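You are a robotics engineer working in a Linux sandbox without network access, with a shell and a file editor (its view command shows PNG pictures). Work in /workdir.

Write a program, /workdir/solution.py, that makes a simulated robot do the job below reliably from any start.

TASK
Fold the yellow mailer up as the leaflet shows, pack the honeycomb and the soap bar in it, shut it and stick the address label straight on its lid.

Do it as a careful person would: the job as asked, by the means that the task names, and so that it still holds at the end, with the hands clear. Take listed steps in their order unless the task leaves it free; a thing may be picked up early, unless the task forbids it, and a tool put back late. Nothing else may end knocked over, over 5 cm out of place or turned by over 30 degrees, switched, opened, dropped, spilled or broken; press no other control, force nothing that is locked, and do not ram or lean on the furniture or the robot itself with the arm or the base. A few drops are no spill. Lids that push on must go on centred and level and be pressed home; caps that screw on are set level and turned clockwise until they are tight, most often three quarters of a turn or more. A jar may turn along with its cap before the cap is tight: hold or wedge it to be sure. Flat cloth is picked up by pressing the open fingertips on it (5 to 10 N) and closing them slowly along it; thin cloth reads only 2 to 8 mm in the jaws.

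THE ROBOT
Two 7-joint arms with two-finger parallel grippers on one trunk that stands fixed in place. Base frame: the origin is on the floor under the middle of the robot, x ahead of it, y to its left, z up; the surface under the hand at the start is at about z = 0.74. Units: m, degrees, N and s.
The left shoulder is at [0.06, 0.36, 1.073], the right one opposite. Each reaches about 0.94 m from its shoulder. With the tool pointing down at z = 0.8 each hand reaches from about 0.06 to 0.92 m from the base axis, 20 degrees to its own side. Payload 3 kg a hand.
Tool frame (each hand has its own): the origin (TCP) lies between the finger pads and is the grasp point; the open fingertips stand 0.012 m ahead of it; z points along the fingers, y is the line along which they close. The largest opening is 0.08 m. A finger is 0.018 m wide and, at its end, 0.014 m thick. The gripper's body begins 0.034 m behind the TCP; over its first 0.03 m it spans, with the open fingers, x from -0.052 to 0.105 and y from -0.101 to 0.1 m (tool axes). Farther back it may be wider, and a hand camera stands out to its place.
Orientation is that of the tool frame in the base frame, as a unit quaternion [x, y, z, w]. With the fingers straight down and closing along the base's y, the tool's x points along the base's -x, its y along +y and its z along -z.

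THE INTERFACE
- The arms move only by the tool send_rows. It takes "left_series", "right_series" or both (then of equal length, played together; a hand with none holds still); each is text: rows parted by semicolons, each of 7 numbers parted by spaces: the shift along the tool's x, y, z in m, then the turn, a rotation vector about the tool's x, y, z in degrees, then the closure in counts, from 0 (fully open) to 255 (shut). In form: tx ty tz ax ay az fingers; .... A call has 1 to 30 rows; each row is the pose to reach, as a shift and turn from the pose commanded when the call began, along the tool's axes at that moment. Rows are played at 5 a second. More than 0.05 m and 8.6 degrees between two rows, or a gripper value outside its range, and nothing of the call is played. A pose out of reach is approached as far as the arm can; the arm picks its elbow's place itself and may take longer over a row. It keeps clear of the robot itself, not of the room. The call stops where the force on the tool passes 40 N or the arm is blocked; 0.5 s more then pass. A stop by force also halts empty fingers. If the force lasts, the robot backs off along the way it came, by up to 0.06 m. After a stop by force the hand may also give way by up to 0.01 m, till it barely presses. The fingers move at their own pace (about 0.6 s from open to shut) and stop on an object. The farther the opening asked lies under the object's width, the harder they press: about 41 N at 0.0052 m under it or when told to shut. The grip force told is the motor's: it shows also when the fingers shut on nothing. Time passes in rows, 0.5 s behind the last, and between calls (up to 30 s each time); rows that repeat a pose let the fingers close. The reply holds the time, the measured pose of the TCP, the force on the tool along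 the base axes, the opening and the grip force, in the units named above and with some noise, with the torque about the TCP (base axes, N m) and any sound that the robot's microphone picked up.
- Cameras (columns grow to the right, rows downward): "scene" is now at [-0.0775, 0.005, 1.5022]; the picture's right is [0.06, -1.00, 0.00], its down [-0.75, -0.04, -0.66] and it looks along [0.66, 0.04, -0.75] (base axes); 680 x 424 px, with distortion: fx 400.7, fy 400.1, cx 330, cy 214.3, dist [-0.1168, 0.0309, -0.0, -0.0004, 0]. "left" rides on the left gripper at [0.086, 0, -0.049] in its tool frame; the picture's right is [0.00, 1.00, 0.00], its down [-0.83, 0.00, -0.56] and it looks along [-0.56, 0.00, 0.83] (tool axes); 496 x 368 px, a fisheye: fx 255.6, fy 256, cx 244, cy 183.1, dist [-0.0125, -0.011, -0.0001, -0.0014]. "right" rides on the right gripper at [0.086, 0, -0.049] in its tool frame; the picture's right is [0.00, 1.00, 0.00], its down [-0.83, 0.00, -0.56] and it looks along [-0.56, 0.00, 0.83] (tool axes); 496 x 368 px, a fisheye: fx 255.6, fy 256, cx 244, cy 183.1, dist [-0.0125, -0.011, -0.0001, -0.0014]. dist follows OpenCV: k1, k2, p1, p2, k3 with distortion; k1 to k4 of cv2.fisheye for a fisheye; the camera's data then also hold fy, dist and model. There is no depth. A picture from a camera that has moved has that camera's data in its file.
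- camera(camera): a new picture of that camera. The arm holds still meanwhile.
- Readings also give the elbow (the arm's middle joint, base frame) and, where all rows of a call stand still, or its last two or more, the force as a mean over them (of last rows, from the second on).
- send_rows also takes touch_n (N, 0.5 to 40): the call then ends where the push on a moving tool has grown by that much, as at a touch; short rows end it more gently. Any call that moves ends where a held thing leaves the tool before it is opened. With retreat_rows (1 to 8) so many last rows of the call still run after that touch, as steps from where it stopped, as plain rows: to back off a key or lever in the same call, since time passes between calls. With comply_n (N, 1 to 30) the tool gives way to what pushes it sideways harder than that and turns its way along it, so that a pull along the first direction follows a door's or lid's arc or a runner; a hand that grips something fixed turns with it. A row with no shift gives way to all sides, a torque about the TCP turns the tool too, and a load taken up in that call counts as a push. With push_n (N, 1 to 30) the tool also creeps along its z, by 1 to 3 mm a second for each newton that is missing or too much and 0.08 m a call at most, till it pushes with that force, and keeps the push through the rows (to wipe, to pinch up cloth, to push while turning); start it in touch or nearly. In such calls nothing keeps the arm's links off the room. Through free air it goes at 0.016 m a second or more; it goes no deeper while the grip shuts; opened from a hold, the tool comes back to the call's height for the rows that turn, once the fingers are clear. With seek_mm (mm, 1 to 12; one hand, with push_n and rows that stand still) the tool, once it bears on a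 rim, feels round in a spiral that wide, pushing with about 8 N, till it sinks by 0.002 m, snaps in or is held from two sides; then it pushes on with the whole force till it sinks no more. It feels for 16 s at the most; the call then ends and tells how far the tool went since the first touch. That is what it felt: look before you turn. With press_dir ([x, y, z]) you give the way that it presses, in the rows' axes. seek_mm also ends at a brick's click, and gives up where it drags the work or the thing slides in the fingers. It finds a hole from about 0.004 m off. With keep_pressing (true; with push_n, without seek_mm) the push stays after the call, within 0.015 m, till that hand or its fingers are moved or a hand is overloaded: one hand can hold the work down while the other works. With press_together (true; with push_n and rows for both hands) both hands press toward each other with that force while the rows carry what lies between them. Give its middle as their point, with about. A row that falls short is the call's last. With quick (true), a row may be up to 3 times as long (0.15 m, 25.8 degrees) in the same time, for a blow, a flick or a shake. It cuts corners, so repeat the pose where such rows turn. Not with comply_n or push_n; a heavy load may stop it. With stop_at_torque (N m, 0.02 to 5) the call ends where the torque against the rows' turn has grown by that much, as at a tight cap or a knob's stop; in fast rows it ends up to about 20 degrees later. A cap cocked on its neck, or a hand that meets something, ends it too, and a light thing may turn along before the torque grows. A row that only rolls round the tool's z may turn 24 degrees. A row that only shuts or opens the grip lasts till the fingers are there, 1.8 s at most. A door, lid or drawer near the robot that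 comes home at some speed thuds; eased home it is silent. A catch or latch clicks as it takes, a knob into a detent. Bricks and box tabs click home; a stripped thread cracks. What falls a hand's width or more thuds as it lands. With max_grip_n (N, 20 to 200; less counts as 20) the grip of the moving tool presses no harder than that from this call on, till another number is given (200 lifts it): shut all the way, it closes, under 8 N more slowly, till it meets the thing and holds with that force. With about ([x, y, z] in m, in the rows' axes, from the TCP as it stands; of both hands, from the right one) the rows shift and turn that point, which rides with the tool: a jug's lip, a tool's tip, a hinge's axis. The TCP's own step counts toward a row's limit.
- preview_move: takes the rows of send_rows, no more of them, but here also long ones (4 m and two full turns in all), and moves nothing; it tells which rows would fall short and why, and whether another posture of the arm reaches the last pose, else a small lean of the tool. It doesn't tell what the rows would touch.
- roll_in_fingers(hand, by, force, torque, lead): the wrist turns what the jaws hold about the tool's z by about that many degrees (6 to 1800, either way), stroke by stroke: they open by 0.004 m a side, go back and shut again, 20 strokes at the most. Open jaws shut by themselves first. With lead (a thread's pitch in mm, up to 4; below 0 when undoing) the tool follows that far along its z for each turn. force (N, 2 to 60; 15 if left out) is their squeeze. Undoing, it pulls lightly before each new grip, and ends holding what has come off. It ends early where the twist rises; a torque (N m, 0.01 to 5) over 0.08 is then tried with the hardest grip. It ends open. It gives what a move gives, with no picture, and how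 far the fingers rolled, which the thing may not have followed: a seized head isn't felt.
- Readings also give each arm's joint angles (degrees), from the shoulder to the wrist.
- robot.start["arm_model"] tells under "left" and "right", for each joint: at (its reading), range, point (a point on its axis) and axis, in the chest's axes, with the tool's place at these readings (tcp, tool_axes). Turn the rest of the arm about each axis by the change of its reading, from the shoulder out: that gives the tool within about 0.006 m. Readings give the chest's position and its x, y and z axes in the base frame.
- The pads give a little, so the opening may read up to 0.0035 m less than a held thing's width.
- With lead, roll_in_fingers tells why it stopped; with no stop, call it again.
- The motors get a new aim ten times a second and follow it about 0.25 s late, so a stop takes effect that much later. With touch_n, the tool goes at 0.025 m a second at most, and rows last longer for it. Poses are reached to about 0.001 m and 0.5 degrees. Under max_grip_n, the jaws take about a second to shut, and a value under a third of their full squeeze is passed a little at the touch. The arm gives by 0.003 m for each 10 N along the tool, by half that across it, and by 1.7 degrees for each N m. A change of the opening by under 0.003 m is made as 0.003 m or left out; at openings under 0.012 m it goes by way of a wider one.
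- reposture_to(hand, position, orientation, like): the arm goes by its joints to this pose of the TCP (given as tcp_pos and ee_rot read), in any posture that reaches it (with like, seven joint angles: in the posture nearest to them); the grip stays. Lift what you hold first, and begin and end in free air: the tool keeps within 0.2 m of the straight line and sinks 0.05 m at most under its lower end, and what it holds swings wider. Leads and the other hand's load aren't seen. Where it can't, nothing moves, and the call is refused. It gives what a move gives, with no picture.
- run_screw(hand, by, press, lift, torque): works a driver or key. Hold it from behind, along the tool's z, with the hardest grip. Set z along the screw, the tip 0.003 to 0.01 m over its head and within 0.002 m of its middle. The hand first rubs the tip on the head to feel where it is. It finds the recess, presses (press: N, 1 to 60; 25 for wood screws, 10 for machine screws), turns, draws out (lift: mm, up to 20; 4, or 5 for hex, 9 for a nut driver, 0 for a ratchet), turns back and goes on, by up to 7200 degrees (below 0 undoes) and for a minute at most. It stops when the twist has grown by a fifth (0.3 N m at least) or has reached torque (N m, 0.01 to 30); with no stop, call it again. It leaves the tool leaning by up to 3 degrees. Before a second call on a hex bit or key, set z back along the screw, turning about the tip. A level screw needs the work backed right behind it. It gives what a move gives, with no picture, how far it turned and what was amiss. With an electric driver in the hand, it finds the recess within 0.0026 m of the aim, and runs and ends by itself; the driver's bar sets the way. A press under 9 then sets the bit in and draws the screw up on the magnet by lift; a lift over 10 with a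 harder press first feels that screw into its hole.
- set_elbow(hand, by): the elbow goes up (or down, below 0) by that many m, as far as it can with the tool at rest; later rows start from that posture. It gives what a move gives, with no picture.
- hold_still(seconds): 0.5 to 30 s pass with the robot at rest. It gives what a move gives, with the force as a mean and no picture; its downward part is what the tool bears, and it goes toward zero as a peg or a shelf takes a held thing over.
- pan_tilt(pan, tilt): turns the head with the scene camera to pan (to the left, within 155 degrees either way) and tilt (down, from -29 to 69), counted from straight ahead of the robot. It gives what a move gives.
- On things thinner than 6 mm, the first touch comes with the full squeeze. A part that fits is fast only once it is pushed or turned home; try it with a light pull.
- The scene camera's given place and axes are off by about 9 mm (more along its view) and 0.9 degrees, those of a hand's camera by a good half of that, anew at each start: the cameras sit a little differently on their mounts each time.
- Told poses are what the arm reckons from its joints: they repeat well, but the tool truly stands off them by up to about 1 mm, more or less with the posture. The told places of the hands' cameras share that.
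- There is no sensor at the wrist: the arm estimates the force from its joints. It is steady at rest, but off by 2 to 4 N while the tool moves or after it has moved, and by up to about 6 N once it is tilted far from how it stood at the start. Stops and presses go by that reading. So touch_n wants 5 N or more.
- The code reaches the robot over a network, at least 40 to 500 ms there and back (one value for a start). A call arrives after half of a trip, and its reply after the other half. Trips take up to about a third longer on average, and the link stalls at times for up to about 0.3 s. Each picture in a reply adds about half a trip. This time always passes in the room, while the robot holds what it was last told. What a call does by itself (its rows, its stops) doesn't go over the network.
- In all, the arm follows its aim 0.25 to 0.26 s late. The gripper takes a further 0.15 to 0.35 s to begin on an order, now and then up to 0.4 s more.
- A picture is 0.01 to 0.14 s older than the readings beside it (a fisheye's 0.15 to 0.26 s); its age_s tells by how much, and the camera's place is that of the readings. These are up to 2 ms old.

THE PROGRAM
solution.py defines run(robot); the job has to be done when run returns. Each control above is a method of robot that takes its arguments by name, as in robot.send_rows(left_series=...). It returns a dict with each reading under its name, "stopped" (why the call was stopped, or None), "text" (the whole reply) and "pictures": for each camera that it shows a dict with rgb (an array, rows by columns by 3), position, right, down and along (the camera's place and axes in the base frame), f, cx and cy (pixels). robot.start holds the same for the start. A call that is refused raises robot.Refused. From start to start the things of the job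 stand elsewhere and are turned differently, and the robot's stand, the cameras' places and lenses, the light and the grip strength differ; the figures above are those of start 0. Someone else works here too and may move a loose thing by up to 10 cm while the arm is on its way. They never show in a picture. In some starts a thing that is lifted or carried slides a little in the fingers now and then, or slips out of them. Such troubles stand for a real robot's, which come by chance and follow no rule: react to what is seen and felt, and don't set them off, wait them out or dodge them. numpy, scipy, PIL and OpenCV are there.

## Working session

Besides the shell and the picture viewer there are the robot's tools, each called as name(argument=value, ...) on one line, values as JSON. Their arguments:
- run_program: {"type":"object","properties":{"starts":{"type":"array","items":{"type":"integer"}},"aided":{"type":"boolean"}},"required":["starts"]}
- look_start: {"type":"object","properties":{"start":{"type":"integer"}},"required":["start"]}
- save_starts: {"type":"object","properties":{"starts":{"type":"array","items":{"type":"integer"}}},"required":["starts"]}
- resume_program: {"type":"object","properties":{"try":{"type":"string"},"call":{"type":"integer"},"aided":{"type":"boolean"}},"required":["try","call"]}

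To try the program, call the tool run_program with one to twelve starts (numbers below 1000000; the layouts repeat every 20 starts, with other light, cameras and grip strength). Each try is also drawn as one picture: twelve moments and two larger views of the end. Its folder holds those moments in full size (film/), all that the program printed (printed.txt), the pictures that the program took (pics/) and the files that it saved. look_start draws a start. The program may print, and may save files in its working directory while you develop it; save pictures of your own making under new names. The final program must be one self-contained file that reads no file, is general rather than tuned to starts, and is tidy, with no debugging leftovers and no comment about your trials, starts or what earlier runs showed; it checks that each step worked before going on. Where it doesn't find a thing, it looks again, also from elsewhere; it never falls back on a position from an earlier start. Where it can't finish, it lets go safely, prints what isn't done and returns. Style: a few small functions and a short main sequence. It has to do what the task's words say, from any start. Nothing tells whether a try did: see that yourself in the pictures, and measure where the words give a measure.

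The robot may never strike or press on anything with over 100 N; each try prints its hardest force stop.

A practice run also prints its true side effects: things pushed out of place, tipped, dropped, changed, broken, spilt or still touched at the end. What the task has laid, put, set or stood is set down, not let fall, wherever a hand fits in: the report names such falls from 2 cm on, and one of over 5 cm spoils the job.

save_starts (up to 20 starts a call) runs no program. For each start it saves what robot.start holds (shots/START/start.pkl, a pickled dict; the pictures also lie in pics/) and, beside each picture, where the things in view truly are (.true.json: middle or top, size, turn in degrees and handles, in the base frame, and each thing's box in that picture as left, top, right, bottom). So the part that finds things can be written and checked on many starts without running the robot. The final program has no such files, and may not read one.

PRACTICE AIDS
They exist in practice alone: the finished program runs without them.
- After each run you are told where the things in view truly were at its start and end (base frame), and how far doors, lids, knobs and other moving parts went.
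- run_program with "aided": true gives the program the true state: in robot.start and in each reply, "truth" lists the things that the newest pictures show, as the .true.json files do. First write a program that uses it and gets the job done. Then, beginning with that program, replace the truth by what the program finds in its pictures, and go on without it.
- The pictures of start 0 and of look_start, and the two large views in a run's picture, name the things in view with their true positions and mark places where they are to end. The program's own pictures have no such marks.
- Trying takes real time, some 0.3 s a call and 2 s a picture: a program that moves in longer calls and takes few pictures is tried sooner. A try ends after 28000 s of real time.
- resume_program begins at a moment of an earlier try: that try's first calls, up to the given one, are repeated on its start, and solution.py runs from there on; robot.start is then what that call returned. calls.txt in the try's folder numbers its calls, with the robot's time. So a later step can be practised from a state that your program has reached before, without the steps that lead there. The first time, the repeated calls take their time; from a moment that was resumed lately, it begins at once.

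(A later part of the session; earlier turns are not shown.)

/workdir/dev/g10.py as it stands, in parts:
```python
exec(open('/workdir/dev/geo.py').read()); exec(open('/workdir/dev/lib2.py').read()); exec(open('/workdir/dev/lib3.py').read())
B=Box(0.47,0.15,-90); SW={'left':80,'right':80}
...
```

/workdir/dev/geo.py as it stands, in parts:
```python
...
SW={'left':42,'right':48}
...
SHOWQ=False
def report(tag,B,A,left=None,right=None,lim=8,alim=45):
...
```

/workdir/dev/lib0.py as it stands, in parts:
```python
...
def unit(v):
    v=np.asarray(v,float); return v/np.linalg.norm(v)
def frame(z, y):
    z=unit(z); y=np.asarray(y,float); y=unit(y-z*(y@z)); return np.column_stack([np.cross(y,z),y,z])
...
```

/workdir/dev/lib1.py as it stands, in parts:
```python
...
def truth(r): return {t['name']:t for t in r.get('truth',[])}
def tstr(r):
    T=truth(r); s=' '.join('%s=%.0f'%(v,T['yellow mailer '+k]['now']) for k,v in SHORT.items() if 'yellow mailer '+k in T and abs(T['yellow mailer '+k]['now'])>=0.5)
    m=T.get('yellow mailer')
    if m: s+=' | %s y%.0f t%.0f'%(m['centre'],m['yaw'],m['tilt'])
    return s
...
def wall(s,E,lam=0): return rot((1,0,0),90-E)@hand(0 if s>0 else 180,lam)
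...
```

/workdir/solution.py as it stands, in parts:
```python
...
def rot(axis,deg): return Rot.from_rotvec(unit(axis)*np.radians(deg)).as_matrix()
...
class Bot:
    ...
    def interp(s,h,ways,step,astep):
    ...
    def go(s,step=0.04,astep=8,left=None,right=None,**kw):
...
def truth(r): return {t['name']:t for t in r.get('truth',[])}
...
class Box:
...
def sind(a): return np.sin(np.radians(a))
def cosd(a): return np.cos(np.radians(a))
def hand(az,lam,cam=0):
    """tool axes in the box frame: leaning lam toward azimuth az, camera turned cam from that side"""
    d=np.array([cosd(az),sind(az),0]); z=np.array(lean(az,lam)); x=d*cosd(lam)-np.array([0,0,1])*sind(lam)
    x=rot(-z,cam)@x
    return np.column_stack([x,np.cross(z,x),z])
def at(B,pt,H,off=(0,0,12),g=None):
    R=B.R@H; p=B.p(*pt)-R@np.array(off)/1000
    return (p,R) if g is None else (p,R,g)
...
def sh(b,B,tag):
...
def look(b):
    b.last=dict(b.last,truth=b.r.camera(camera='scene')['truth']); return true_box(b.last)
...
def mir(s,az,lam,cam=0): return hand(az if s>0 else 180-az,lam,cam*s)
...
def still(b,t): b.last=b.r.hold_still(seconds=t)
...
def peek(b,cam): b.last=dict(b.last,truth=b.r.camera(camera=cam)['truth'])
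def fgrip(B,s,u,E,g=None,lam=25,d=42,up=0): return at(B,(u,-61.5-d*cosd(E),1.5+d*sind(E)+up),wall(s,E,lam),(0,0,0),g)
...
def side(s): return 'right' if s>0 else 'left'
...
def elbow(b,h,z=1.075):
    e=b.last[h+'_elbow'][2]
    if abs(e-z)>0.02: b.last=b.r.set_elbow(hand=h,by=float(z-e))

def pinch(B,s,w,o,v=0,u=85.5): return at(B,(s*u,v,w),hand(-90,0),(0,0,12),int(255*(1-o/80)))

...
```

resume_program(try="052_start0", call=121, aided=true)

```text
start 0: the program ran to its end; ended at 346 s after 40 calls; force stops 2, the hardest at 46 N; side effects: none; picture: runs/053_start0/film.png
truly, at the start (base frame, m): yellow mailer middle [0.515, 0.03, 0.741], turned -97.0 degrees; honeycomb middle [0.651, 0.3, 0.75], turned 115.0 degrees; yellow mailer inside top [0.519, 0.029, 0.743], turned -97.0 degrees; soap bar middle [0.652, 0.439, 0.749], turned 99.0 degrees; address label middle [0.5, -0.268, 0.815], turned -104.0 degrees; yellow mailer left inner wall middle [0.539, 0.218, 0.741], turned to 0.0 degrees (shut 90.0, open 0.0); yellow mailer left wall top middle [0.535, 0.184, 0.741], turned to 0.0 degrees (shut 90.0, open 0.0); yellow mailer left outer wall middle [0.53, 0.149, 0.741], turned to 0.0 degrees (shut 90.0, open 0.0); yellow mailer right front ear middle [0.409, -0.069, 0.741], turned to -0.0 degrees (shut 90.0, open 0.0); yellow mailer left front ear middle [0.438, 0.153, 0.741], turned to -0.0 degrees (shut 90.0, open 0.0); yellow mailer right outer wall middle [0.499, -0.089, 0.741], turned to 0.0 degrees (shut 90.0, open 0.0); yellow mailer front wall middle [0.423, 0.042, 0.741], turned to 0.0 degrees (shut 90.0, open 0.0); yellow mailer left back ear middle [0.62, 0.13, 0.741], turned to 0.0 degrees (shut 90.0, open 0.0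); yellow mailer right wall top middle [0.494, -0.124, 0.741], turned to 0.0 degrees (shut 90.0, open 0.0); yellow mailer right inner wall middle [0.49, -0.158, 0.741], turned to 0.0 degrees (shut 90.0, open 0.0); yellow mailer right back ear middle [0.591, -0.093, 0.741], turned to 0.0 degrees (shut 90.0, open 0.0)
truly, at the end (base frame, m): yellow mailer middle [0.472, 0.148, 0.741], turned -90.0 degrees; honeycomb middle [0.651, 0.3, 0.75], turned 115.0 degrees; yellow mailer inside top [0.476, 0.148, 0.743], turned -90.0 degrees; soap bar middle [0.652, 0.439, 0.749], turned 99.0 degrees; address label middle [0.488, -0.282, 0.815], turned -93.0 degrees; yellow mailer right wall top middle [0.472, 0.063, 0.805], turned to 81.3 degrees (shut 90.0, open 0.0); yellow mailer right inner wall middle [0.472, 0.067, 0.775], turned to 98.0 degrees (shut 90.0, open 0.0); yellow mailer right outer wall middle [0.472, 0.06, 0.773], turned to 89.6 degrees (shut 90.0, open 0.0); yellow mailer right front ear middle [0.438, 0.063, 0.772], turned to 89.5 degrees (shut 90.0, open 0.0); yellow mailer right back ear middle [0.506, 0.063, 0.772], turned to 89.5 degrees (shut 90.0, open 0.0); yellow mailer right lid wing middle [0.55, 0.048, 0.863], turned to -1.5 degrees (shut 90.0, open 0.0); yellow mailer left wall top middle [0.472, 0.234, 0.804], turned to 91.8 degrees (shut 90.0, open 0.0); yellow mailer lid middle [0.549, 0.148, 0.863], turned to -13.5 degrees (shut 90.0, open 0.0); yellow mailer left front ear middle [0.438, 0.233, 0.772], turned to 89.5 degrees (shut 90.0, open 0.0); yellow mailer front wall middle [0.41, 0.148, 0.773], turned to 89.7 degrees (shut 90.0, open 0.0); yellow mailer back wall middle [0.534, 0.148, 0.773], turned to 89.1 degrees (shut 90.0,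 open 0.0)
truly, parts that move: yellow mailer left inner wall turns from 90 (shut) to 0 (open) degrees: 0 at the start, 0 to 110.3 on the way, 87.5 at the end; yellow mailer left wall top turns from 90 (shut) to 0 (open) degrees: 0 at the start, 0 to 91.9 on the way, 91.8 at the end; yellow mailer left outer wall turns from 90 (shut) to 0 (open) degrees: 0 at the start, 0 to 90 on the way, 89.6 at the end; yellow mailer right front ear turns from 90 (shut) to 0 (open) degrees: -0 at the start, -0.3 to 144.7 on the way, 89.5 at the end; yellow mailer left front ear turns from 90 (shut) to 0 (open) degrees: -0 at the start, -0 to 89.6 on the way, 89.5 at the end; yellow mailer right outer wall turns from 90 (shut) to 0 (open) degrees: 0 at the start, 0 to 90.4 on the way, 89.6 at the end; yellow mailer front wall turns from 90 (shut) to 0 (open) degrees: 0 at the start, 0 to 91.4 on the way, 89.7 at the end; yellow mailer left back ear turns from 90 (shut) to 0 (open) degrees: 0 at the start, 0 to 0 on the way, 0 at the end
=90 B=89 lfe=90 rfe=84 rbe=86 Lo=90 Lt=92 Li=88 Ro=21 Rt=10 Ri=9 | [0.472, 0.149, 0.746] y-90 t2
th80    l e[-1,0,1] F[-1,-2,1] r e[-1,1,-1] F[3,-2,1] F=89 B=89 lfe=90 rfe=88 rbe=88 Lo=90 Lt=92 Li=88 Ro=75 Rt=7 Ri=6 | [0.472, 0.15, 0.742] y-89 t1
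flap off l e[0,0,1] F[-2,-2,0] r e[-1,1,0] F[3,-1,1] F=89 B=89 lfe=90 rfe=85 rbe=86 Lo=90 Lt=92 Li=88 Ro=39 Rt=1 Ri=1 | [0.472, 0.149, 0.742] y-90 t0
turned  l e[0,0,1] F[-1,-1,1] r e[0,0,-1] F[3,0,1] F=89 B=89 lfe=90 rfe=85 rbe=86 Lo=90 Lt=92 Li=88 Ro=39 Rt=1 Ri=1 | [0.472, 0.149, 0.742] y-90 t0
150     l e[-1,0,1] F[-3,0,0] r e[0,1,-1] F[3,-1,1] F=89 B=89 lfe=90 rfe=90 rbe=90 Lo=90 Lt=92 Li=88 Ro=90 Rt=43 Ri=13 | [0.472, 0.15, 0.742] y-90 t0
180 o54 f0 l e[0,0,1] F[0,0,1] r e[-1,0,0] F[2,0,2] F=89 B=89 lfe=90 rfe=90 rbe=90 Lo=90 Lt=92 Li=88 Ro=90 Rt=76 Ri=11 | [0.472, 0.149, 0.742] y-90 t0
210 o48 f1 l e[0,0,1] F[1,0,1] r e[-1,0,0] F[1,-1,2] F=89 B=89 lfe=90 rfe=90 rbe=90 Lo=90 Lt=92 Li=88 Ro=90 Rt=99 Ri=17 | [0.472, 0.149, 0.742] y-90 t0
240 o32 f1 l e[0,0,1] F[0,-1,0] r e[-1,1,0] F[1,-2,2] F=89 B=89 lfe=90 rfe=90 rbe=90 Lo=90 Lt=92 Li=88 Ro=90 Rt=99 Ri=48 | [0.472, 0.148, 0.742] y-90 t0
255 o23 f5 l e[0,0,0] F[1,-1,-2] r e[-1,1,1] F[0,-1,4] F=90 B=89 lfe=90 rfe=90 rbe=90 Lo=90 Lt=92 Li=88 Ro=89 Rt=98 Ri=62 | [0.472, 0.148, 0.742] y-90 t0
270 o19 f34 l e[1,0,0] F[6,0,-2] r e[-3,0,4] F[-3,-1,11] F=90 B=89 lfe=90 rfe=90 rbe=90 Lo=90 Lt=92 Li=88 Ro=89 Rt=85 Ri=81 | [0.471, 0.147, 0.741] y-90 t0
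w20 o18 l e[1,0,0] F[6,0,-2] r e[-3,0,5] F[-2,-1,11] F=90 B=89 lfe=90 rfe=90 rbe=90 Lo=90 Lt=92 Li=88 Ro=90 Rt=83 Ri=83 | [0.471, 0.147, 0.741] y-90 t0
w18 o18 l e[1,0,0] F[6,0,-2] r e[-4,0,6] F[-1,-4,15] F=90 B=89 lfe=90 rfe=90 rbe=90 Lo=90 Lt=92 Li=88 Ro=90 Rt=81 Ri=85 | [0.471, 0.147, 0.741] y-90 t0
w17 o18 l e[1,0,0] F[6,0,-2] r e[-4,0,8] F[0,-3,20] F=90 B=89 lfe=90 rfe=90 rbe=90 Lo=90 Lt=92 Li=88 Ro=90 Rt=80 Ri=87 | [0.471, 0.147, 0.741] y-90 t0
w16 o14 l e[0,0,0] F[0,0,0] r e[0,0,0] F[2,-2,1] F=90 B=89 lfe=90 rfe=90 rbe=90 Lo=90 Lt=92 Li=88 Ro=90 Rt=81 Ri=98 | [0.472, 0.148, 0.742] y-90 t0
      ! heard: click, click / stopped in row 2 (right hand): the held thing left the tool; the commanded pose is now the measured one
clicks 2 l e[0,0,0] F[0,0,0] r e[0,0,1] F[1,0,-1] F=90 lfe=90 rfe=90 rbe=90 Lo=90 Lt=92 Li=88 Ro=90 Rt=81 Ri=98 lid=-14 | [0.472, 0.148, 0.742] y-90 t0
end     l e[0,0,0] F[0,-1,0] r e[0,0,0] F[2,0,0] F=90 B=89 lfe=90 rfe=90 rbe=90 Lt=92 Li=88 Ro=90 Rt=81 Ri=98 lid=-14 | [0.472, 0.148, 0.741] y-90 t0
```

```bash
cd /workdir; head -16 runs/053_start0/printed.txt | cut -c1-170; tail -1 runs/053_start0/calls.txt
```

```text
hold    l e[0,0,0] F[0,0,1] r e[0,0,0] F[1,-2,0] F=91 B=88 lfe=90 rbe=72 Lo=90 Lt=92 Li=88 Ro=1 Rt=1 Ri=1 | [0.471, 0.149, 0.742] y-90 t0
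free    l e[0,0,0] F[-1,-2,0] r e[-1,1,-1] F[1,-2,-1] F=90 B=89 lfe=90 rbe=66 Lo=90 Lt=92 Li=88 Rt=1 Ri=1 lid=-13 | [0.472, 0.149, 0.742] y-90 t0
be in   l e[0,0,0] F[-2,-2,2] r e[0,0,-2] F[3,0,0] F=90 B=89 lfe=90 rbe=66 Lo=90 Lt=92 Li=88 Ro=1 Rt=1 Ri=1 | [0.471, 0.149, 0.742] y-90 t0
be55    l e[0,0,0] F[-1,-1,1] r e[-1,1,-1] F[0,0,1] F=90 B=89 lfe=90 rbe=66 Lo=90 Lt=92 Li=88 Ro=1 Rt=1 Ri=1 | [0.471, 0.149, 0.742] y-90 t0
be95    l e[0,0,0] F[-1,-1,1] r e[0,1,-1] F[3,-1,0] F=90 B=89 lfe=90 rbe=94 Lo=90 Lt=92 Li=88 Ro=1 Rt=1 Ri=1 | [0.472, 0.149, 0.742] y-90 t0
be      l e[0,0,0] F[-1,0,0] r e[0,0,-2] F[3,-1,1] F=90 B=89 lfe=90 rbe=147 Lo=90 Lt=92 Li=88 Ro=1 Rt=1 lid=-13 | [0.472, 0.149, 0.742] y-89 t0
be off  l e[0,0,0] F[-3,-1,1] r e[0,1,-1] F[3,-1,0] F=90 B=89 lfe=90 rbe=86 Lo=90 Lt=92 Li=88 Ro=1 Rt=1 Ri=1 | [0.472, 0.149, 0.742] y-90 t0
fe      l e[0,0,0] F[-1,-2,1] r e[0,1,0] F[4,1,2] F=90 B=89 lfe=90 rfe=145 rbe=86 Lo=90 Lt=92 Li=88 Ro=1 Rt=1 Ri=1 | [0.471, 0.149, 0.742] y-90 t0
fe off  l e[0,0,0] F[-2,-1,1] r e[-1,1,-1] F[1,-3,0] F=90 B=89 lfe=90 rfe=84 rbe=86 Lo=90 Lt=92 Li=88 Ro=1 Rt=1 Ri=1 | [0.471, 0.149, 0.742] y-90 t0
rolled  l e[0,0,0] F[2,-2,0] r e[-1,1,0] F[1,-1,1] F=90 B=89 lfe=90 rfe=84 Lo=90 Lt=92 Li=88 Ro=1 Rt=1 Ri=1 lid=-13 | [0.472, 0.152, 0.764] y-90 t14
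under   l e[0,0,0] F[1,-2,0] r e[-1,0,-1] F[2,0,1] F=90 B=89 lfe=90 rfe=84 rbe=86 Lo=90 Lt=92 Li=88 Ro=1 Rt=1 Ri=1 | [0.472, 0.152, 0.764] y-90 t14
th15    l e[-1,0,1] F[0,-1,2] r e[0,1,0] F[2,-2,0] F=90 B=89 lfe=90 rfe=84 rbe=86 Lo=90 Lt=92 Li=88 Ro=11 Rt=6 Ri=6 | [0.472, 0.15, 0.757] y-90 t9
th30    l e[-1,0,1] F[-1,-1,-1] r e[0,1,-1] F[3,-2,1] F=90 B=89 lfe=90 rfe=84 rbe=86 Lo=90 Lt=92 Li=88 Ro=21 Rt=10 Ri=9 | [0.472, 0.149, 0.746] y-90 t2
th80    l e[-1,0,1] F[-1,-2,1] r e[-1,1,-1] F[3,-2,1] F=89 B=89 lfe=90 rfe=88 rbe=88 Lo=90 Lt=92 Li=88 Ro=75 Rt=7 Ri=6 | [0.472, 0.15, 0.742] y-89 t1
flap off l e[0,0,1] F[-2,-2,0] r e[-1,1,0] F[3,-1,1] F=89 B=89 lfe=90 rfe=85 rbe=86 Lo=90 Lt=92 Li=88 Ro=39 Rt=1 Ri=1 | [0.472, 0.149, 0.742] y-90 t0
turned  l e[0,0,1] F[-1,-1,1] r e[0,0,-1] F[3,0,1] F=89 B=89 lfe=90 rfe=85 rbe=86 Lo=90 Lt=92 Li=88 Ro=39 Rt=1 Ri=1 | [0.472, 0.149, 0.742] y-90 t0
161 346.3 s camera
```

View /workdir/runs/053_start0/film.png

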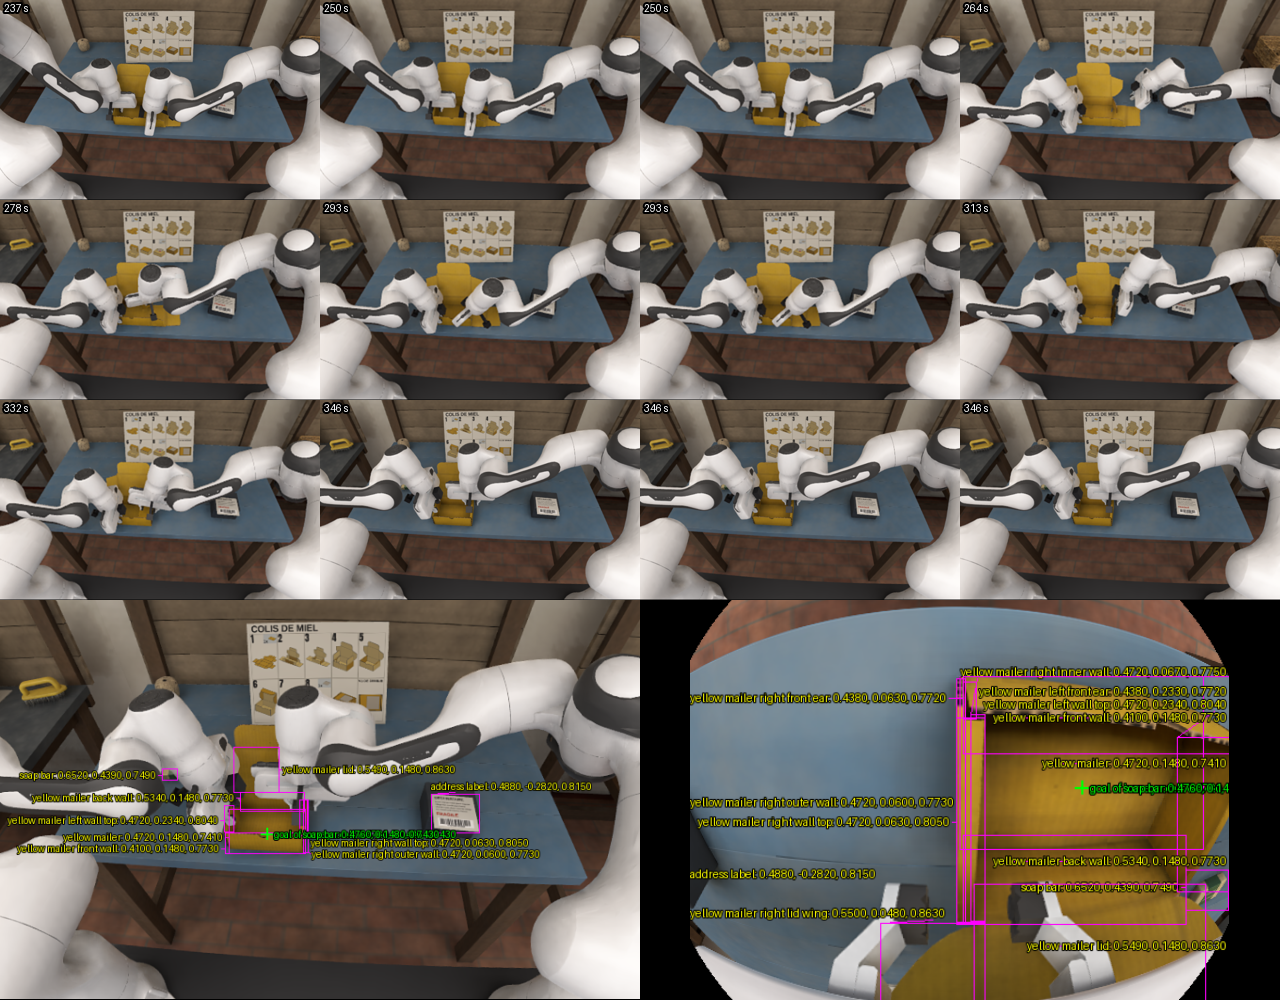

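```bash
cd /workdir
cat > dev/lib4.py <<'E'
HINGE=np.array([0,62.5,64.])
def lid_axes(phi): return np.array([0,-cosd(phi),sind(phi)]),np.array([0,-sind(phi),-cosd(phi)])
def tip_on(B,p,m,H,g=255):
    """shut fingertip touching the card at mid-plane point p from the side of normal m"""
    c=np.array([[x,y,0] for x in(-9,9) for y in(-14,14)])@H.T; k=c@m
    wgt=np.exp(-(k-k.min())/4); q=wgt@c/wgt.sum()
    return at(B,p-q+m*(1.5-k.min()+q@m),H,g=g)
def wing_tip(B,s,phi,a,r=38,d=80,lam=45):
    e,n=lid_axes(phi); U=np.array([s,0,0.])
    return tip_on(B,HINGE+d*e+U*(77+r*cosd(a))+n*r*sind(a),U*sind(a)-n*cosd(a),mir(s,np.interp(a,[0,80],[25,0]),lam))
WP=[(122,0),(110,0),(100,5),(88,20),(82,35),(80,50),(82,70),(82,85),(80,93),(70,95),(55,95),(45,93),(35,92)]
def pack(b,B,c,yaw,width,tall,u,w):
    h='left'; yaw=(yaw-120+90)%180-90+120
    R=rot((0,0,1),yaw)@hand(0,0); G=Box(c[0],c[1],yaw)
    def g(z,o=None): return at(G,(0,0,z),hand(0,0),g=None if o is None else int(255*(1-o/80)))
    b.go(left=[g(120,80)]); elbow(b,h); b.go(left=[g(40)]); b.go(step=0.01,left=[g(tall-10)])
    b.go(left=[g(tall-10,0)]*8,max_grip_n=20); o=b.last['left_opening']*1000; print('grip',o,b.last['left_finger_force'])
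    def q(z,o=None): return at(B,(u,5,z),hand(-90,0),g=None if o is None else int(255*(1-o/80)))
    b.go(left=[g(130),at(B,(-190,-20,130),hand(-110,0)),at(B,(u,-20,130),hand(-90,0)),q(100)]); b.go(step=0.01,left=[q(w)]); sh(b,B,'in')
    b.go(left=[q(w,o+7)]*4); b.go(step=0.02,left=[q(100),at(B,(u,-20,130),hand(-90,0)),at(B,(-190,-20,130),hand(-110,0))],max_grip_n=200); sh(b,B,'out')
E
cat > dev/g11.py <<'E'
exec(open('/workdir/dev/geo.py').read()); [exec(open('/workdir/dev/lib%d.py'%i).read(),globals()) for i in (2,3,4)]
B=Box(0.47,0.15,-90); SW={'left':80,'right':80}; SHOWQ=True
S={'F':90,'B':89,'lbe':90,'lfe':90,'rbe':90,'rfe':90,'Lo':90,'Lt':90,'Li':90,'Ro':90,'Rt':90,'Ri':90}
for phi,a in WP[::2]:
    report('%d %d'%(phi,a),B,dict(S,lid=91-min(phi,103),lw=a,rw=a),(wing_tip(B,-1,phi,a),0),(wing_tip(B,1,phi,a),0),lim=10,alim=70)
E
python3 dev/g11.py
cat > dev/e32.py <<'E'
def run(robot):
    b=Bot(robot); B=Box(0.472,0.148,-90)
    b.go(right=[pinch(B,1,150,30),at(B,(250,-60,200),hand(0,10))],left=[at(B,(-120,-60,170),hand(180,10))])
    pack(b,B,(0.651,0.3),115,55,21,-25,22)
    peek(b,'scene')
    pack(b,B,(0.652,0.439),99,45,18,29,25.5)
    B=look(b); T=truth(b.last)
    for n in ('honeycomb','soap bar'): print(n,T.get(n))
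    print(B.o,B.yaw)
E
cat dev/lib[0-4].py dev/e32.py > solution.py
```

```text
122 0: l[-71,84,80,113,-42,70,-87] r[-34,86,78,101,-46,53,-68] | 
100 5: l[-76,83,81,120,-43,68,-84] l.fin/lw -1 r[-38,85,79,109,-49,49,-62] r.fin/rw -1 | 
82 35: l[-86,82,80,134,-47,58,-74] l.fin/lw 0 r[-43,85,77,121,-62,38,-44] r.fin/rw 0 | 
82 70: l[-91,82,77,143,-55,47,-62] l.fin/lw 0 r[-43,85,75,125,-80,31,-21] r.fin/rw 0 | 
80 93: l[-92,82,76,147,-61,42,-56] l.fin/lw 0 r[-41,85,74,126,-89,30,-10] r.fin/rw 0 | 
55 95: l[-94,82,70,150,-66,40,-55] l.fin/lw 0 r[-41,86,70,128,-96,27,-4] r.fin/rw 0 | 
35 92: l[-94,83,65,150,-70,38,-56] l.fin/lfe 7 l.fin/lw 0 l.fin/Lo 1 l.fin/Lt 1 l.fin/Li 6 r[-40,88,67,127,-101,25,-3] r.fin/rfe 7 r.fin/rw 0 r.fin/Ro 1 r.fin/Rt 1 r.fin/Ri 6 | 
```

resume_program(try="053_start0", call=160, aided=true)

```text
start 0: the program ran to its end; ended at 394 s after 21 calls; force stops 0; side effects: none; picture: runs/054_start0/film.png
truly, at the start (base frame, m): yellow mailer middle [0.515, 0.03, 0.741], turned -97.0 degrees; honeycomb middle [0.651, 0.3, 0.75], turned 115.0 degrees; yellow mailer inside top [0.519, 0.029, 0.743], turned -97.0 degrees; soap bar middle [0.652, 0.439, 0.749], turned 99.0 degrees; address label middle [0.5, -0.268, 0.815], turned -104.0 degrees; yellow mailer left inner wall middle [0.539, 0.218, 0.741], turned to 0.0 degrees (shut 90.0, open 0.0); yellow mailer left wall top middle [0.535, 0.184, 0.741], turned to 0.0 degrees (shut 90.0, open 0.0); yellow mailer left outer wall middle [0.53, 0.149, 0.741], turned to 0.0 degrees (shut 90.0, open 0.0); yellow mailer right front ear middle [0.409, -0.069, 0.741], turned to -0.0 degrees (shut 90.0, open 0.0); yellow mailer left front ear middle [0.438, 0.153, 0.741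], turned to -0.0 degrees (shut 90.0, open 0.0); yellow mailer right outer wall middle [0.499, -0.089, 0.741], turned to 0.0 degrees (shut 90.0, open 0.0); yellow mailer front wall middle [0.423, 0.042, 0.741], turned to 0.0 degrees (shut 90.0, open 0.0); yellow mailer left back ear middle [0.62, 0.13, 0.741], turned to 0.0 degrees (shut 90.0, open 0.0); yellow mailer right wall top middle [0.494, -0.124, 0.741], turned to 0.0 degrees (shut 90.0, open 0.0); yellow mailer right inner wall middle [0.49, -0.158, 0.741], turned to 0.0 degrees (shut 90.0, open 0.0); yellow mailer right back ear middle [0.591, -0.093, 0.741], turned to 0.0 degrees (shut 90.0, open 0.0)
truly, at the end (base frame, m): yellow mailer middle [0.467, 0.147, 0.741], turned -93.0 degrees; honeycomb middle [0.482, 0.17, 0.753], turned -179.0 degrees; yellow mailer inside top [0.471, 0.147, 0.743], turned -93.0 degrees; soap bar middle [0.478, 0.119, 0.752], turned -180.0 degrees; address label middle [0.488, -0.282, 0.815], turned -93.0 degrees; yellow mailer left wall top middle [0.472, 0.233, 0.804], turned to 91.8 degrees (shut 90.0, open 0.0); yellow mailer left lid wing middle [0.548, 0.243, 0.864], turned to 0.7 degrees (shut 90.0, open 0.0); yellow mailer left outer wall middle [0.473, 0.236, 0.773], turned to 89.6 degrees (shut 90.0, open 0.0); yellow mailer left front ear middle [0.438, 0.234, 0.772], turned to 89.5 degrees (shut 90.0, open 0.0); yellow mailer left inner wall middle [0.472, 0.229, 0.773], turned to 87.5 degrees (shut 90.0, open 0.0); yellow mailer right lid wing middle [0.538, 0.043, 0.864], turned to -1.4 degrees (shut 90.0, open 0.0); yellow mailer lid middle [0.543, 0.143, 0.863], turned to -12.3 degrees (shut 90.0, open 0.0); yellow mailer front wall middle [0.406, 0.151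, 0.773], turned to 89.7 degrees (shut 90.0, open 0.0); yellow mailer right wall top middle [0.463, 0.062, 0.805], turned to 81.3 degrees (shut 90.0, open 0.0); yellow mailer tuck flap middle [0.562, 0.142, 0.948], turned to 0.5 degrees (shut 90.0, open 0.0); yellow mailer back wall middle [0.529, 0.144, 0.773], turned to 89.5 degrees (shut 90.0, open 0.0)
truly, parts that move: yellow mailer left inner wall turns from 90 (shut) to 0 (open) degrees: 0 at the start, 0 to 87.5 on the way, 87.5 at the end; yellow mailer left wall top turns from 90 (shut) to 0 (open) degrees: 0 at the start, 0 to 91.9 on the way, 91.8 at the end; yellow mailer left outer wall turns from 90 (shut) to 0 (open) degrees: 0 at the start, 0 to 89.6 on the way, 89.6 at the end; yellow mailer right front ear turns from 90 (shut) to 0 (open) degrees: -0 at the start, -0.3 to 144.7 on the way, 89.5 at the end; yellow mailer left front ear turns from 90 (shut) to 0 (open) degrees: -0 at the start, -0 to 89.6 on the way, 89.5 at the end; yellow mailer right outer wall turns from 90 (shut) to 0 (open) degrees: 0 at the start, 0 to 90.4 on the way, 89.6 at the end; yellow mailer front wall turns from 90 (shut) to 0 (open) degrees: 0 at the start, 0 to 91.2 on the way, 89.7 at the end; yellow mailer left back ear turns from 90 (shut) to 0 (open) degrees: 0 at the start, 0 to 89.5 on the way, 89.5 at the end
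grip 54.6 18.9
in      l e[1,1,2] F[-1,1,8] r e[1,1,0] F[2,-2,0] F=90 B=90 lfe=90 lbe=90 rbe=90 Lo=90 Lt=92 Li=88 Ro=90 Ri=98 lid=-12 | [0.465, 0.15, 0.741] y-95 t0
out     l e[0,0,0] F[1,-1,2] r e[1,1,-1] F[1,-2,-1] F=90 B=90 lfe=90 lbe=90 Lo=90 Lt=92 Li=88 Rt=81 lid=-12 rw=-1 tuck=0 | [0.466, 0.151, 0.741] y-95 t0
grip 44.5 18.4
in      l e[0,0,0] F[-1,-1,3] r e[1,1,-1] F[2,-2,1] F=90 B=90 rfe=90 lbe=90 rbe=90 Lt=92 Li=88 Ro=90 Rt=81 Ri=98 lid=-12 | [0.468, 0.149, 0.741] y-94 t0
out     l e[0,0,0] F[0,-1,3] r e[1,1,-1] F[1,-2,1] F=90 lfe=90 lbe=90 Lo=90 Lt=92 Li=88 Rt=81 lid=-12 lw=1 rw=-1 tuck=0 | [0.467, 0.147, 0.741] y-93 t0
honeycomb {'name': 'honeycomb', 'centre': [0.482, 0.17, 0.753], 'size': [0.088, 0.055, 0.021], 'yaw': -179.0, 'tilt': 0, 'foot_top_z': [0.743, 0.764]}
soap bar {'name': 'soap bar', 'centre': [0.478, 0.119, 0.752], 'size': [0.07, 0.045, 0.018], 'yaw': -180.0, 'tilt': 0, 'foot_top_z': [0.743, 0.761]}
[0.467 0.147 0.74 ] -93.0
```

```bash
cd /workdir; cat > dev/e33.py <<'E'
def run(robot):
    b=Bot(robot); B=look(b)
    b.go(left=[at(B,(-230,0,200),hand(180,20),g=255)],right=[at(B,(230,0,200),hand(0,20),g=255)])
    elbow(b,'left'); elbow(b,'right')
    def both(f): return {side(s):f(s) for s in (-1,1)}
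    def off(x,d): return (x[0]+B.R@np.array(d)/1000,)+x[1:]
    b.go(**both(lambda s:[off(wing_tip(B,s,*WP[0]),(s*70,0,30)),wing_tip(B,s,*WP[0])])); peek(b,'scene'); sh(b,B,'start')
    for phi,a in WP[1:-1]+[(38,92)]:
        b.go(step=0.006,**both(lambda s:[wing_tip(B,s,phi,a)]*2)); sh(b,B,'%d %d'%(phi,a))
    still(b,5)
    b.go(step=0.01,**both(lambda s:[off(wing_tip(B,s,38,92),(s*40,0,20))])); peek(b,'scene'); sh(b,B,'off')
E
sed -i "s/^def tstr(r):/HIDE=[]\ndef tstr(r):/; s/if 'yellow mailer '+k in T and abs/if v not in HIDE and 'yellow mailer '+k in T and abs/" dev/lib1.py
echo "HIDE+='F B lfe rfe lbe rbe Lo Lt Li Ro Rt Ri'.split()" >> dev/e33.py
cat dev/lib[0-4].py dev/e33.py > solution.py; tail -1 runs/054_start0/calls.txt
```

```text
181 393.9 s camera
```

resume_program(try="054_start0", call=180, aided=true)

```text
start 0: the program ran to its end; ended at 428 s after 21 calls; force stops 0; side effects: hp box right dust is still touched; hp box left dust is still touched; picture: runs/055_start0/film.png
truly, at the start (base frame, m): yellow mailer middle [0.515, 0.03, 0.741], turned -97.0 degrees; honeycomb middle [0.651, 0.3, 0.75], turned 115.0 degrees; yellow mailer inside top [0.519, 0.029, 0.743], turned -97.0 degrees; soap bar middle [0.652, 0.439, 0.749], turned 99.0 degrees; address label middle [0.5, -0.268, 0.815], turned -104.0 degrees; yellow mailer left inner wall middle [0.539, 0.218, 0.741], turned to 0.0 degrees (shut 90.0, open 0.0); yellow mailer left wall top middle [0.535, 0.184, 0.741], turned to 0.0 degrees (shut 90.0, open 0.0); yellow mailer left outer wall middle [0.53, 0.149, 0.741], turned to 0.0 degrees (shut 90.0, open 0.0); yellow mailer right front ear middle [0.409, -0.069, 0.741], turned to -0.0 degrees (shut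 90.0, open 0.0); yellow mailer left front ear middle [0.438, 0.153, 0.741], turned to -0.0 degrees (shut 90.0, open 0.0); yellow mailer right outer wall middle [0.499, -0.089, 0.741], turned to 0.0 degrees (shut 90.0, open 0.0); yellow mailer front wall middle [0.423, 0.042, 0.741], turned to 0.0 degrees (shut 90.0, open 0.0); yellow mailer left back ear middle [0.62, 0.13, 0.741], turned to 0.0 degrees (shut 90.0, open 0.0); yellow mailer right wall top middle [0.494, -0.124, 0.741], turned to 0.0 degrees (shut 90.0, open 0.0); yellow mailer right inner wall middle [0.49, -0.158, 0.741], turned to 0.0 degrees (shut 90.0, open 0.0); yellow mailer right back ear middle [0.591, -0.093, 0.741], turned to 0.0 degrees (shut 90.0, open 0.0)
truly, at the end (base frame, m): yellow mailer middle [0.415, 0.157, 0.743], turned -94.0 degrees; soap bar middle [0.425, 0.127, 0.754], turned 180.0 degrees; yellow mailer left lid wing middle [0.429, 0.258, 0.831], turned to -8.6 degrees (shut 90.0, open 0.0); yellow mailer right lid wing middle [0.414, 0.058, 0.834], turned to -10.8 degrees (shut 90.0, open 0.0); yellow mailer left wall top middle [0.422, 0.243, 0.804], turned to 95.3 degrees (shut 90.0, open 0.0); yellow mailer right wall top middle [0.409, 0.073, 0.807], turned to 95.1 degrees (shut 90.0, open 0.0); yellow mailer left outer wall middle [0.422, 0.246, 0.773], turned to 89.5 degrees (shut 90.0, open 0.0); yellow mailer left inner wall middle [0.421, 0.24, 0.773], turned to 85.0 degrees (shut 90.0, open 0.0); yellow mailer right outer wall middle [0.408, 0.07, 0.776], turned to 89.6 degrees (shut 90.0, open 0.0); yellow mailer lid middle [0.421, 0.158, 0.829], turned to 67.3 degrees (shut 90.0, open 0.0); yellow mailer tuck flap middle [0.34, 0.165, 0.862], turned to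 0.5 degrees (shut 90.0, open 0.0); yellow mailer front wall middle [0.354, 0.163, 0.774], turned to 89.7 degrees (shut 90.0, open 0.0); label feeder middle [0.521, -0.284, 0.777], turned -93.0 degrees
truly, parts that move: yellow mailer left inner wall turns from 90 (shut) to 0 (open) degrees: 0 at the start, 0 to 87.6 on the way, 85 at the end; yellow mailer left wall top turns from 90 (shut) to 0 (open) degrees: 0 at the start, 0 to 95.3 on the way, 95.3 at the end; yellow mailer left outer wall turns from 90 (shut) to 0 (open) degrees: 0 at the start, 0 to 89.6 on the way, 89.5 at the end; yellow mailer right front ear turns from 90 (shut) to 0 (open) degrees: -0 at the start, -0 to 89.6 on the way, 89.5 at the end; yellow mailer left front ear turns from 90 (shut) to 0 (open) degrees: -0 at the start, -0 to 89.5 on the way, 89.5 at the end; yellow mailer right outer wall turns from 90 (shut) to 0 (open) degrees: 0 at the start, 0 to 89.6 on the way, 89.6 at the end; yellow mailer front wall turns from 90 (shut) to 0 (open) degrees: 0 at the start, 0 to 89.7 on the way, 89.7 at the end; yellow mailer left back ear turns from 90 (shut) to 0 (open) degrees: 0 at the start, 0 to 0 on the way, 0 at the end
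start   l e[0,1,0] F[-1,0,0] r e[0,1,-1] F[2,0,-1] lid=-12 lw=1 rw=-1 tuck=0 | [0.468, 0.147, 0.741] y-94 t0
110 0   l e[-1,2,0] F[-1,-1,-2] r e[0,0,0] F[1,1,0] lid=-12 lw=1 rw=-1 tuck=0 | [0.468, 0.147, 0.741] y-94 t0
100 5   l e[0,1,0] F[0,0,-1] r e[0,0,-1] F[0,1,1] lid=-10 lw=1 rw=1 tuck=0 | [0.467, 0.147, 0.741] y-94 t0
88 20   l e[0,1,-1] F[-1,0,0] r e[0,0,-1] F[-3,1,1] lid=-4 lw=2 rw=2 tuck=0 | [0.452, 0.148, 0.741] y-94 t0
82 35   l e[0,1,0] F[-1,0,0] r e[0,0,0] F[-1,-1,0] lid=-2 lw=4 rw=2 tuck=0 | [0.44, 0.149, 0.741] y-95 t0
80 50   l e[0,1,-1] F[0,0,1] r e[0,0,-1] F[1,-1,0] lid=5 lw=4 rw=4 tuck=0 | [0.436, 0.149, 0.741] y-95 t0
82 70   l e[0,1,0] F[-2,1,1] r e[0,0,-1] F[2,-1,-1] lid=6 lw=4 rw=3 tuck=0 | [0.426, 0.15, 0.741] y-95 t0
82 85   l e[-1,1,0] F[-5,-1,1] r e[1,-1,0] F[6,-1,2] lid=7 lw=4 rw=4 tuck=0 | [0.416, 0.151, 0.741] y-95 t0
80 93   l e[-4,2,2] F[-13,-1,4] r e[5,0,1] F[17,-3,3] lid=11 lw=8 rw=8 tuck=0 | [0.416, 0.151, 0.742] y-95 t0
70 95   l e[-1,1,1] F[-6,-2,6] r e[1,-1,1] F[5,-2,4] lid=31 lw=7 rw=7 tuck=0 | [0.418, 0.152, 0.741] y-95 t0
55 95   l e[1,1,0] F[-1,-3,5] r e[0,-1,1] F[2,1,4] lid=56 lw=-3 rw=-6 | [0.419, 0.151, 0.741] y-95 t0
45 93   l e[1,0,1] F[0,-2,6] r e[-1,-2,2] F[0,-1,5] lid=73 lw=-14 rw=-13 | [0.419, 0.151, 0.742] y-95 t0
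38 92   l e[2,1,1] F[3,-1,6] r e[-1,0,2] F[1,0,5] lid=89 lw=-25 rw=-24 | [0.419, 0.151, 0.742] y-95 t0
off     l e[1,0,0] F[1,-3,3] r e[0,0,0] F[1,-2,0] lid=67 lw=-9 rw=-11 | [0.415, 0.157, 0.743] y-94 t1
```

```bash
cd /workdir
cat >> dev/lib4.py <<'E'
KW=np.array([(-25,44,18,45),(20,44,18,45),(60,42,-5,45),(90,40,-30,45),(120,38,-50,48),(155,36,-62,50)])
def wing_tip(B,s,phi,a,d=74):
    r,az,lam=[np.interp(a,KW[:,0],KW[:,i]) for i in (1,2,3)]
    e,n=lid_axes(phi); U=np.array([s,0,0.])
    return tip_on(B,HINGE+d*e+U*(77+r*cosd(a))+n*r*sind(a),U*sind(a)-n*cosd(a),mir(s,az,lam))
def tuck_grip(B,s,phi,a=0,g=None,press=0,back=0,u=35,lam=15):
    e,n=lid_axes(phi); t,_=lid_axes(phi-a)
    return at(B,HINGE+(120-press)*e+(40+back)*t+[s*u,0,0],wall(s,phi-a,lam),(0,0,0),g)
def vee(B,phi,a,r=32,d=32,gap=0,s=1,u=0):
    """jaws astride the tuck's crease"""
    e,n=lid_axes(phi); t,m=lid_axes(phi-a); c=HINGE+120*e
    p=c-d*e-1.5*n; q=c+r*t-1.5*m; y=unit(p-q); o=np.linalg.norm(p-q)+gap
    H=frame(np.cross([1,0,0],-y),y*s)
    return at(B,(p+q)/2+[u,0,0],H,g=int(np.clip(255*(1-o/80),0,255)))
E
cat > dev/g11.py <<'E'
exec(open('/workdir/dev/geo.py').read()); [exec(open('/workdir/dev/lib%d.py'%i).read(),globals()) for i in (2,3,4)]
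B=Box(0.53,0.08,-90); SW={'left':80,'right':80}; SHOWQ=True
S={'F':90,'B':89,'lbe':90,'lfe':90,'rbe':90,'rfe':90,'Lo':90,'Lt':90,'Li':90,'Ro':90,'Rt':90,'Ri':90}
for s in (1,-1):
  for a in (-22,20,60,90,120,150):
    P={side(s):(wing_tip(B,s,98,a),0),side(-s):(tuck_grip(B,-s,98),3)}
    report('%d %d'%(s,a),B,dict(S,lid=-7,**{side(s)[0]+'w':max(a,0)}),lim=10,alim=70,**P)
S.update(lw=88,rw=88)
for phi,a in ((100,30),(108,60),(112,90),(115,120)):
    report('T %d %d'%(phi,a),B,dict(S,lid=91-phi,tuck=a),right=(tuck_grip(B,1,phi,a),3),lim=10)
for phi,a,r in ((100,60,42),(100,105,36),(100,145,36),(60,108,32),(25,108,32),(19,108,32)):
    v=vee(B,phi,a,r,r); print(np.round(B.R.T@v[1][:,2],2),np.round(B.R.T@v[1][:,0],2),v[2])
    report('V %d %d'%(phi,a),B,dict(S,lid=91-phi,tuck=a),right=(v,80*(1-v[2]/255)),lim=10)
E
python3 dev/g11.py
```

```text
1 -22: l[-47,77,92,107,-63,79,-31] l.fin/tuck -0 r[-42,86,79,102,-46,53,-67] r.fin/rw 8 | 
1 20: l[-47,77,92,107,-63,79,-31] l.fin/tuck -0 r[-46,85,79,109,-48,51,-65] r.fin/rw 0 | 
1 60: l[-47,77,92,107,-63,79,-31] l.fin/tuck -0 r[-51,85,76,121,-74,33,-27] r.fin/rw -0 | 
1 90: l[-47,77,92,107,-63,79,-31] l.fin/tuck -0 r[-50,85,76,125,-114,33,27] r.fin/rw 0 | 
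1 120: l[-47,77,92,107,-63,79,-31] l.fin/tuck -0 r[-46,84,77,127,-136,45,64] r.fin/rw 0 | 
1 150: l[-47,77,92,107,-63,79,-31] l.fin/tuck -0 r[-40,84,78,126,-142,56,77] r.fin/rw 0 | 
-1 -22: l[-61,84,80,108,-43,62,-78] l.fin/lw 8 r[-23,78,89,90,-65,78,-24] r.fin/tuck -0 | 
-1 20: l[-66,84,80,115,-44,60,-76] l.fin/lw 0 r[-23,78,89,90,-65,78,-24] r.fin/tuck -0 | 
-1 60: l[-74,84,77,130,-61,39,-47] l.fin/lw 0 r[-23,78,89,90,-65,78,-24] r.fin/tuck -0 | 
-1 90: l[-75,84,74,136,-100,29,3] l.fin/lw 0 r[-23,78,89,90,-65,78,-24] r.fin/tuck -0 | 
-1 120: l[-72,83,75,138,-131,35,48] l.fin/lw 0 r[-23,78,89,90,-65,78,-24] r.fin/tuck -0 | 
-1 150: l[-67,83,76,138,-142,45,67] l.fin/lw 0 r[-23,78,89,90,-65,78,-24] r.fin/tuck -0 | 
T 100 30: r[-32,79,90,110,-97,67,-10] r.fin/tuck -0
T 108 60: r[-34,81,87,119,-126,66,1] r.fin/tuck -0
T 112 90: r[-33,81,79,125,-161,71,14] r.fin/tuck -0
T 115 120: r[10,39,34,124,-161,81,62] r.body/B 8 r.body/lid 8 r.body/Ro -1 r.body/Rt -0 r.body/Ri -1 r.l7/F 3 r.l7/rfe 7 r.l7/Ro 3 r.l7/Rt 2 r.l7/Ri 3 r.fin/tuck -0
[ 0.   -0.94 -0.34] [-1.  0.  0.] 18
V 100 60: r[10,94,97,27,-43,123,-206] r UNREACH 61 q[10, 94, 97, 27, -43, 123, -206] r.fin/lid 0 r.fin/tuck 0
[ 0.   -0.74 -0.68] [-1.  0.  0.] 107
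V 100 105: r[46,78,-59,31,78,124,116] r UNREACH 24 q[46, 78, -59, 31, 78, 124, 116] r.fin/lid 0 r.fin/tuck 0
[ 0.   -0.46 -0.89] [-1.  0.  0.] 176
V 100 145: r[45,57,-20,55,30,95,116] r.fin/lid 0 r.fin/tuck 1
[ 0.   -0.1  -0.99] [-1.  0.  0.] 127
V 60 108: r[-16,80,86,96,-75,86,-191] r.fin/lid 0 r.fin/tuck 0
[ 0.    0.48 -0.87] [-1.  0.  0.] 127
V 25 108: r[-20,83,82,120,-116,85,-167] r.fin/lid 0 r.fin/tuck 0
[ 0.    0.57 -0.82] [-1.  0.  0.] 127
V 19 108: r[-20,83,80,122,-124,87,-164] r.fin/F 0 r.fin/lid 0 r.fin/tuck 0
```

```bash
cd /workdir; python3 - <<'E'
s=open('dev/lib4.py').read()
s=s.replace("H=frame(np.cross([1,0,0],-y),y*s)","H=frame(np.cross([1,0,0],-y),-y*s)")
s+='''
def off(B,x,d): return (x[0]+B.R@np.array(d)/1000,)+tuple(x[1:])
def hold_tuck(b,B,s,phi=98,u=35,lam=15):
    h=side(s)
    def t(g=None,press=0,back=0): return tuck_grip(B,s,phi,0,g,press,back,u,lam)
    b.go(**{h:[off(B,t(0,0,60),(s*130,-30,0)),t(0,0,60)]}); elbow(b,h); b.go(step=0.02,**{h:[t()]})
    b.go(**{h:[t(g) for g in (60,120,160,200,230,255,255,255)]}); b.go(**{h:[t(255,2)]*2}); sh(b,B,'strut'); print(b.last[h+'_opening'])
def fold_wing(b,B,s,phi=98,top=150):
    h=side(s); w=lambda a:wing_tip(B,s,phi,a)
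    b.go(**{h:[off(B,w(-22),(s*60,0,30))]}); elbow(b,h); b.go(step=0.02,**{h:[w(-22)]}); peek(b,'scene')
    for a,z in ((-10,40),(50,100),(110,top)):
        b.go(step=0.01,**{h:[w(x) for x in range(a,z+1,10)]}); sh(b,B,'w%d'%z)
    still(b,6); b.go(step=0.015,**{h:[w(x) for x in range(top-10,69,-10)]+[off(B,w(70),(s*70,0,20))]}); sh(b,B,'w off')
def drop_tuck(b,B,s,phi=98,a=0,u=35,lam=15):
    h=side(s); t=lambda g,back:tuck_grip(B,s,phi,a,g,0,back,u,lam)
    b.go(**{h:[t(100,0)]*4+[t(100,50),off(B,t(100,50),(s*170,-30,0))]})
'''
open('dev/lib4.py','w').write(s)
E
cat > dev/e34.py <<'E'
HIDE+='F B lfe rfe lbe rbe Lo Lt Li Ro Rt Ri'.split()
def run(robot):
    b=Bot(robot); B=look(b)
    hp=lambda C,g,up=0:fgrip(C,-1,-10,90,g,lam=0,d=48,up=up)
    b.go(left=[at(B,(-150,-100,150),hand(180,0)),hp(B,140,70),hp(B,140)]+[hp(B,255)]*4)
    B=Box(0.53,0.08,-90); b.go(step=0.01,left=[hp(B,255)]); b.go(left=[hp(B,140)]*3+[hp(B,140,70),at(B,(-200,-80,200),hand(180,10))]); peek(b,'scene'); sh(b,B,'moved')
    hold_tuck(b,B,-1); fold_wing(b,B,1); drop_tuck(b,B,-1)
    hold_tuck(b,B,1,u=10,lam=10); fold_wing(b,B,-1)
    b.go(left=[at(B,(-280,-40,220),hand(180,10))]); peek(b,'scene'); sh(b,B,'wings')
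E
cat dev/lib[0-4].py dev/e34.py > solution.py
```

```text
(no output)
```

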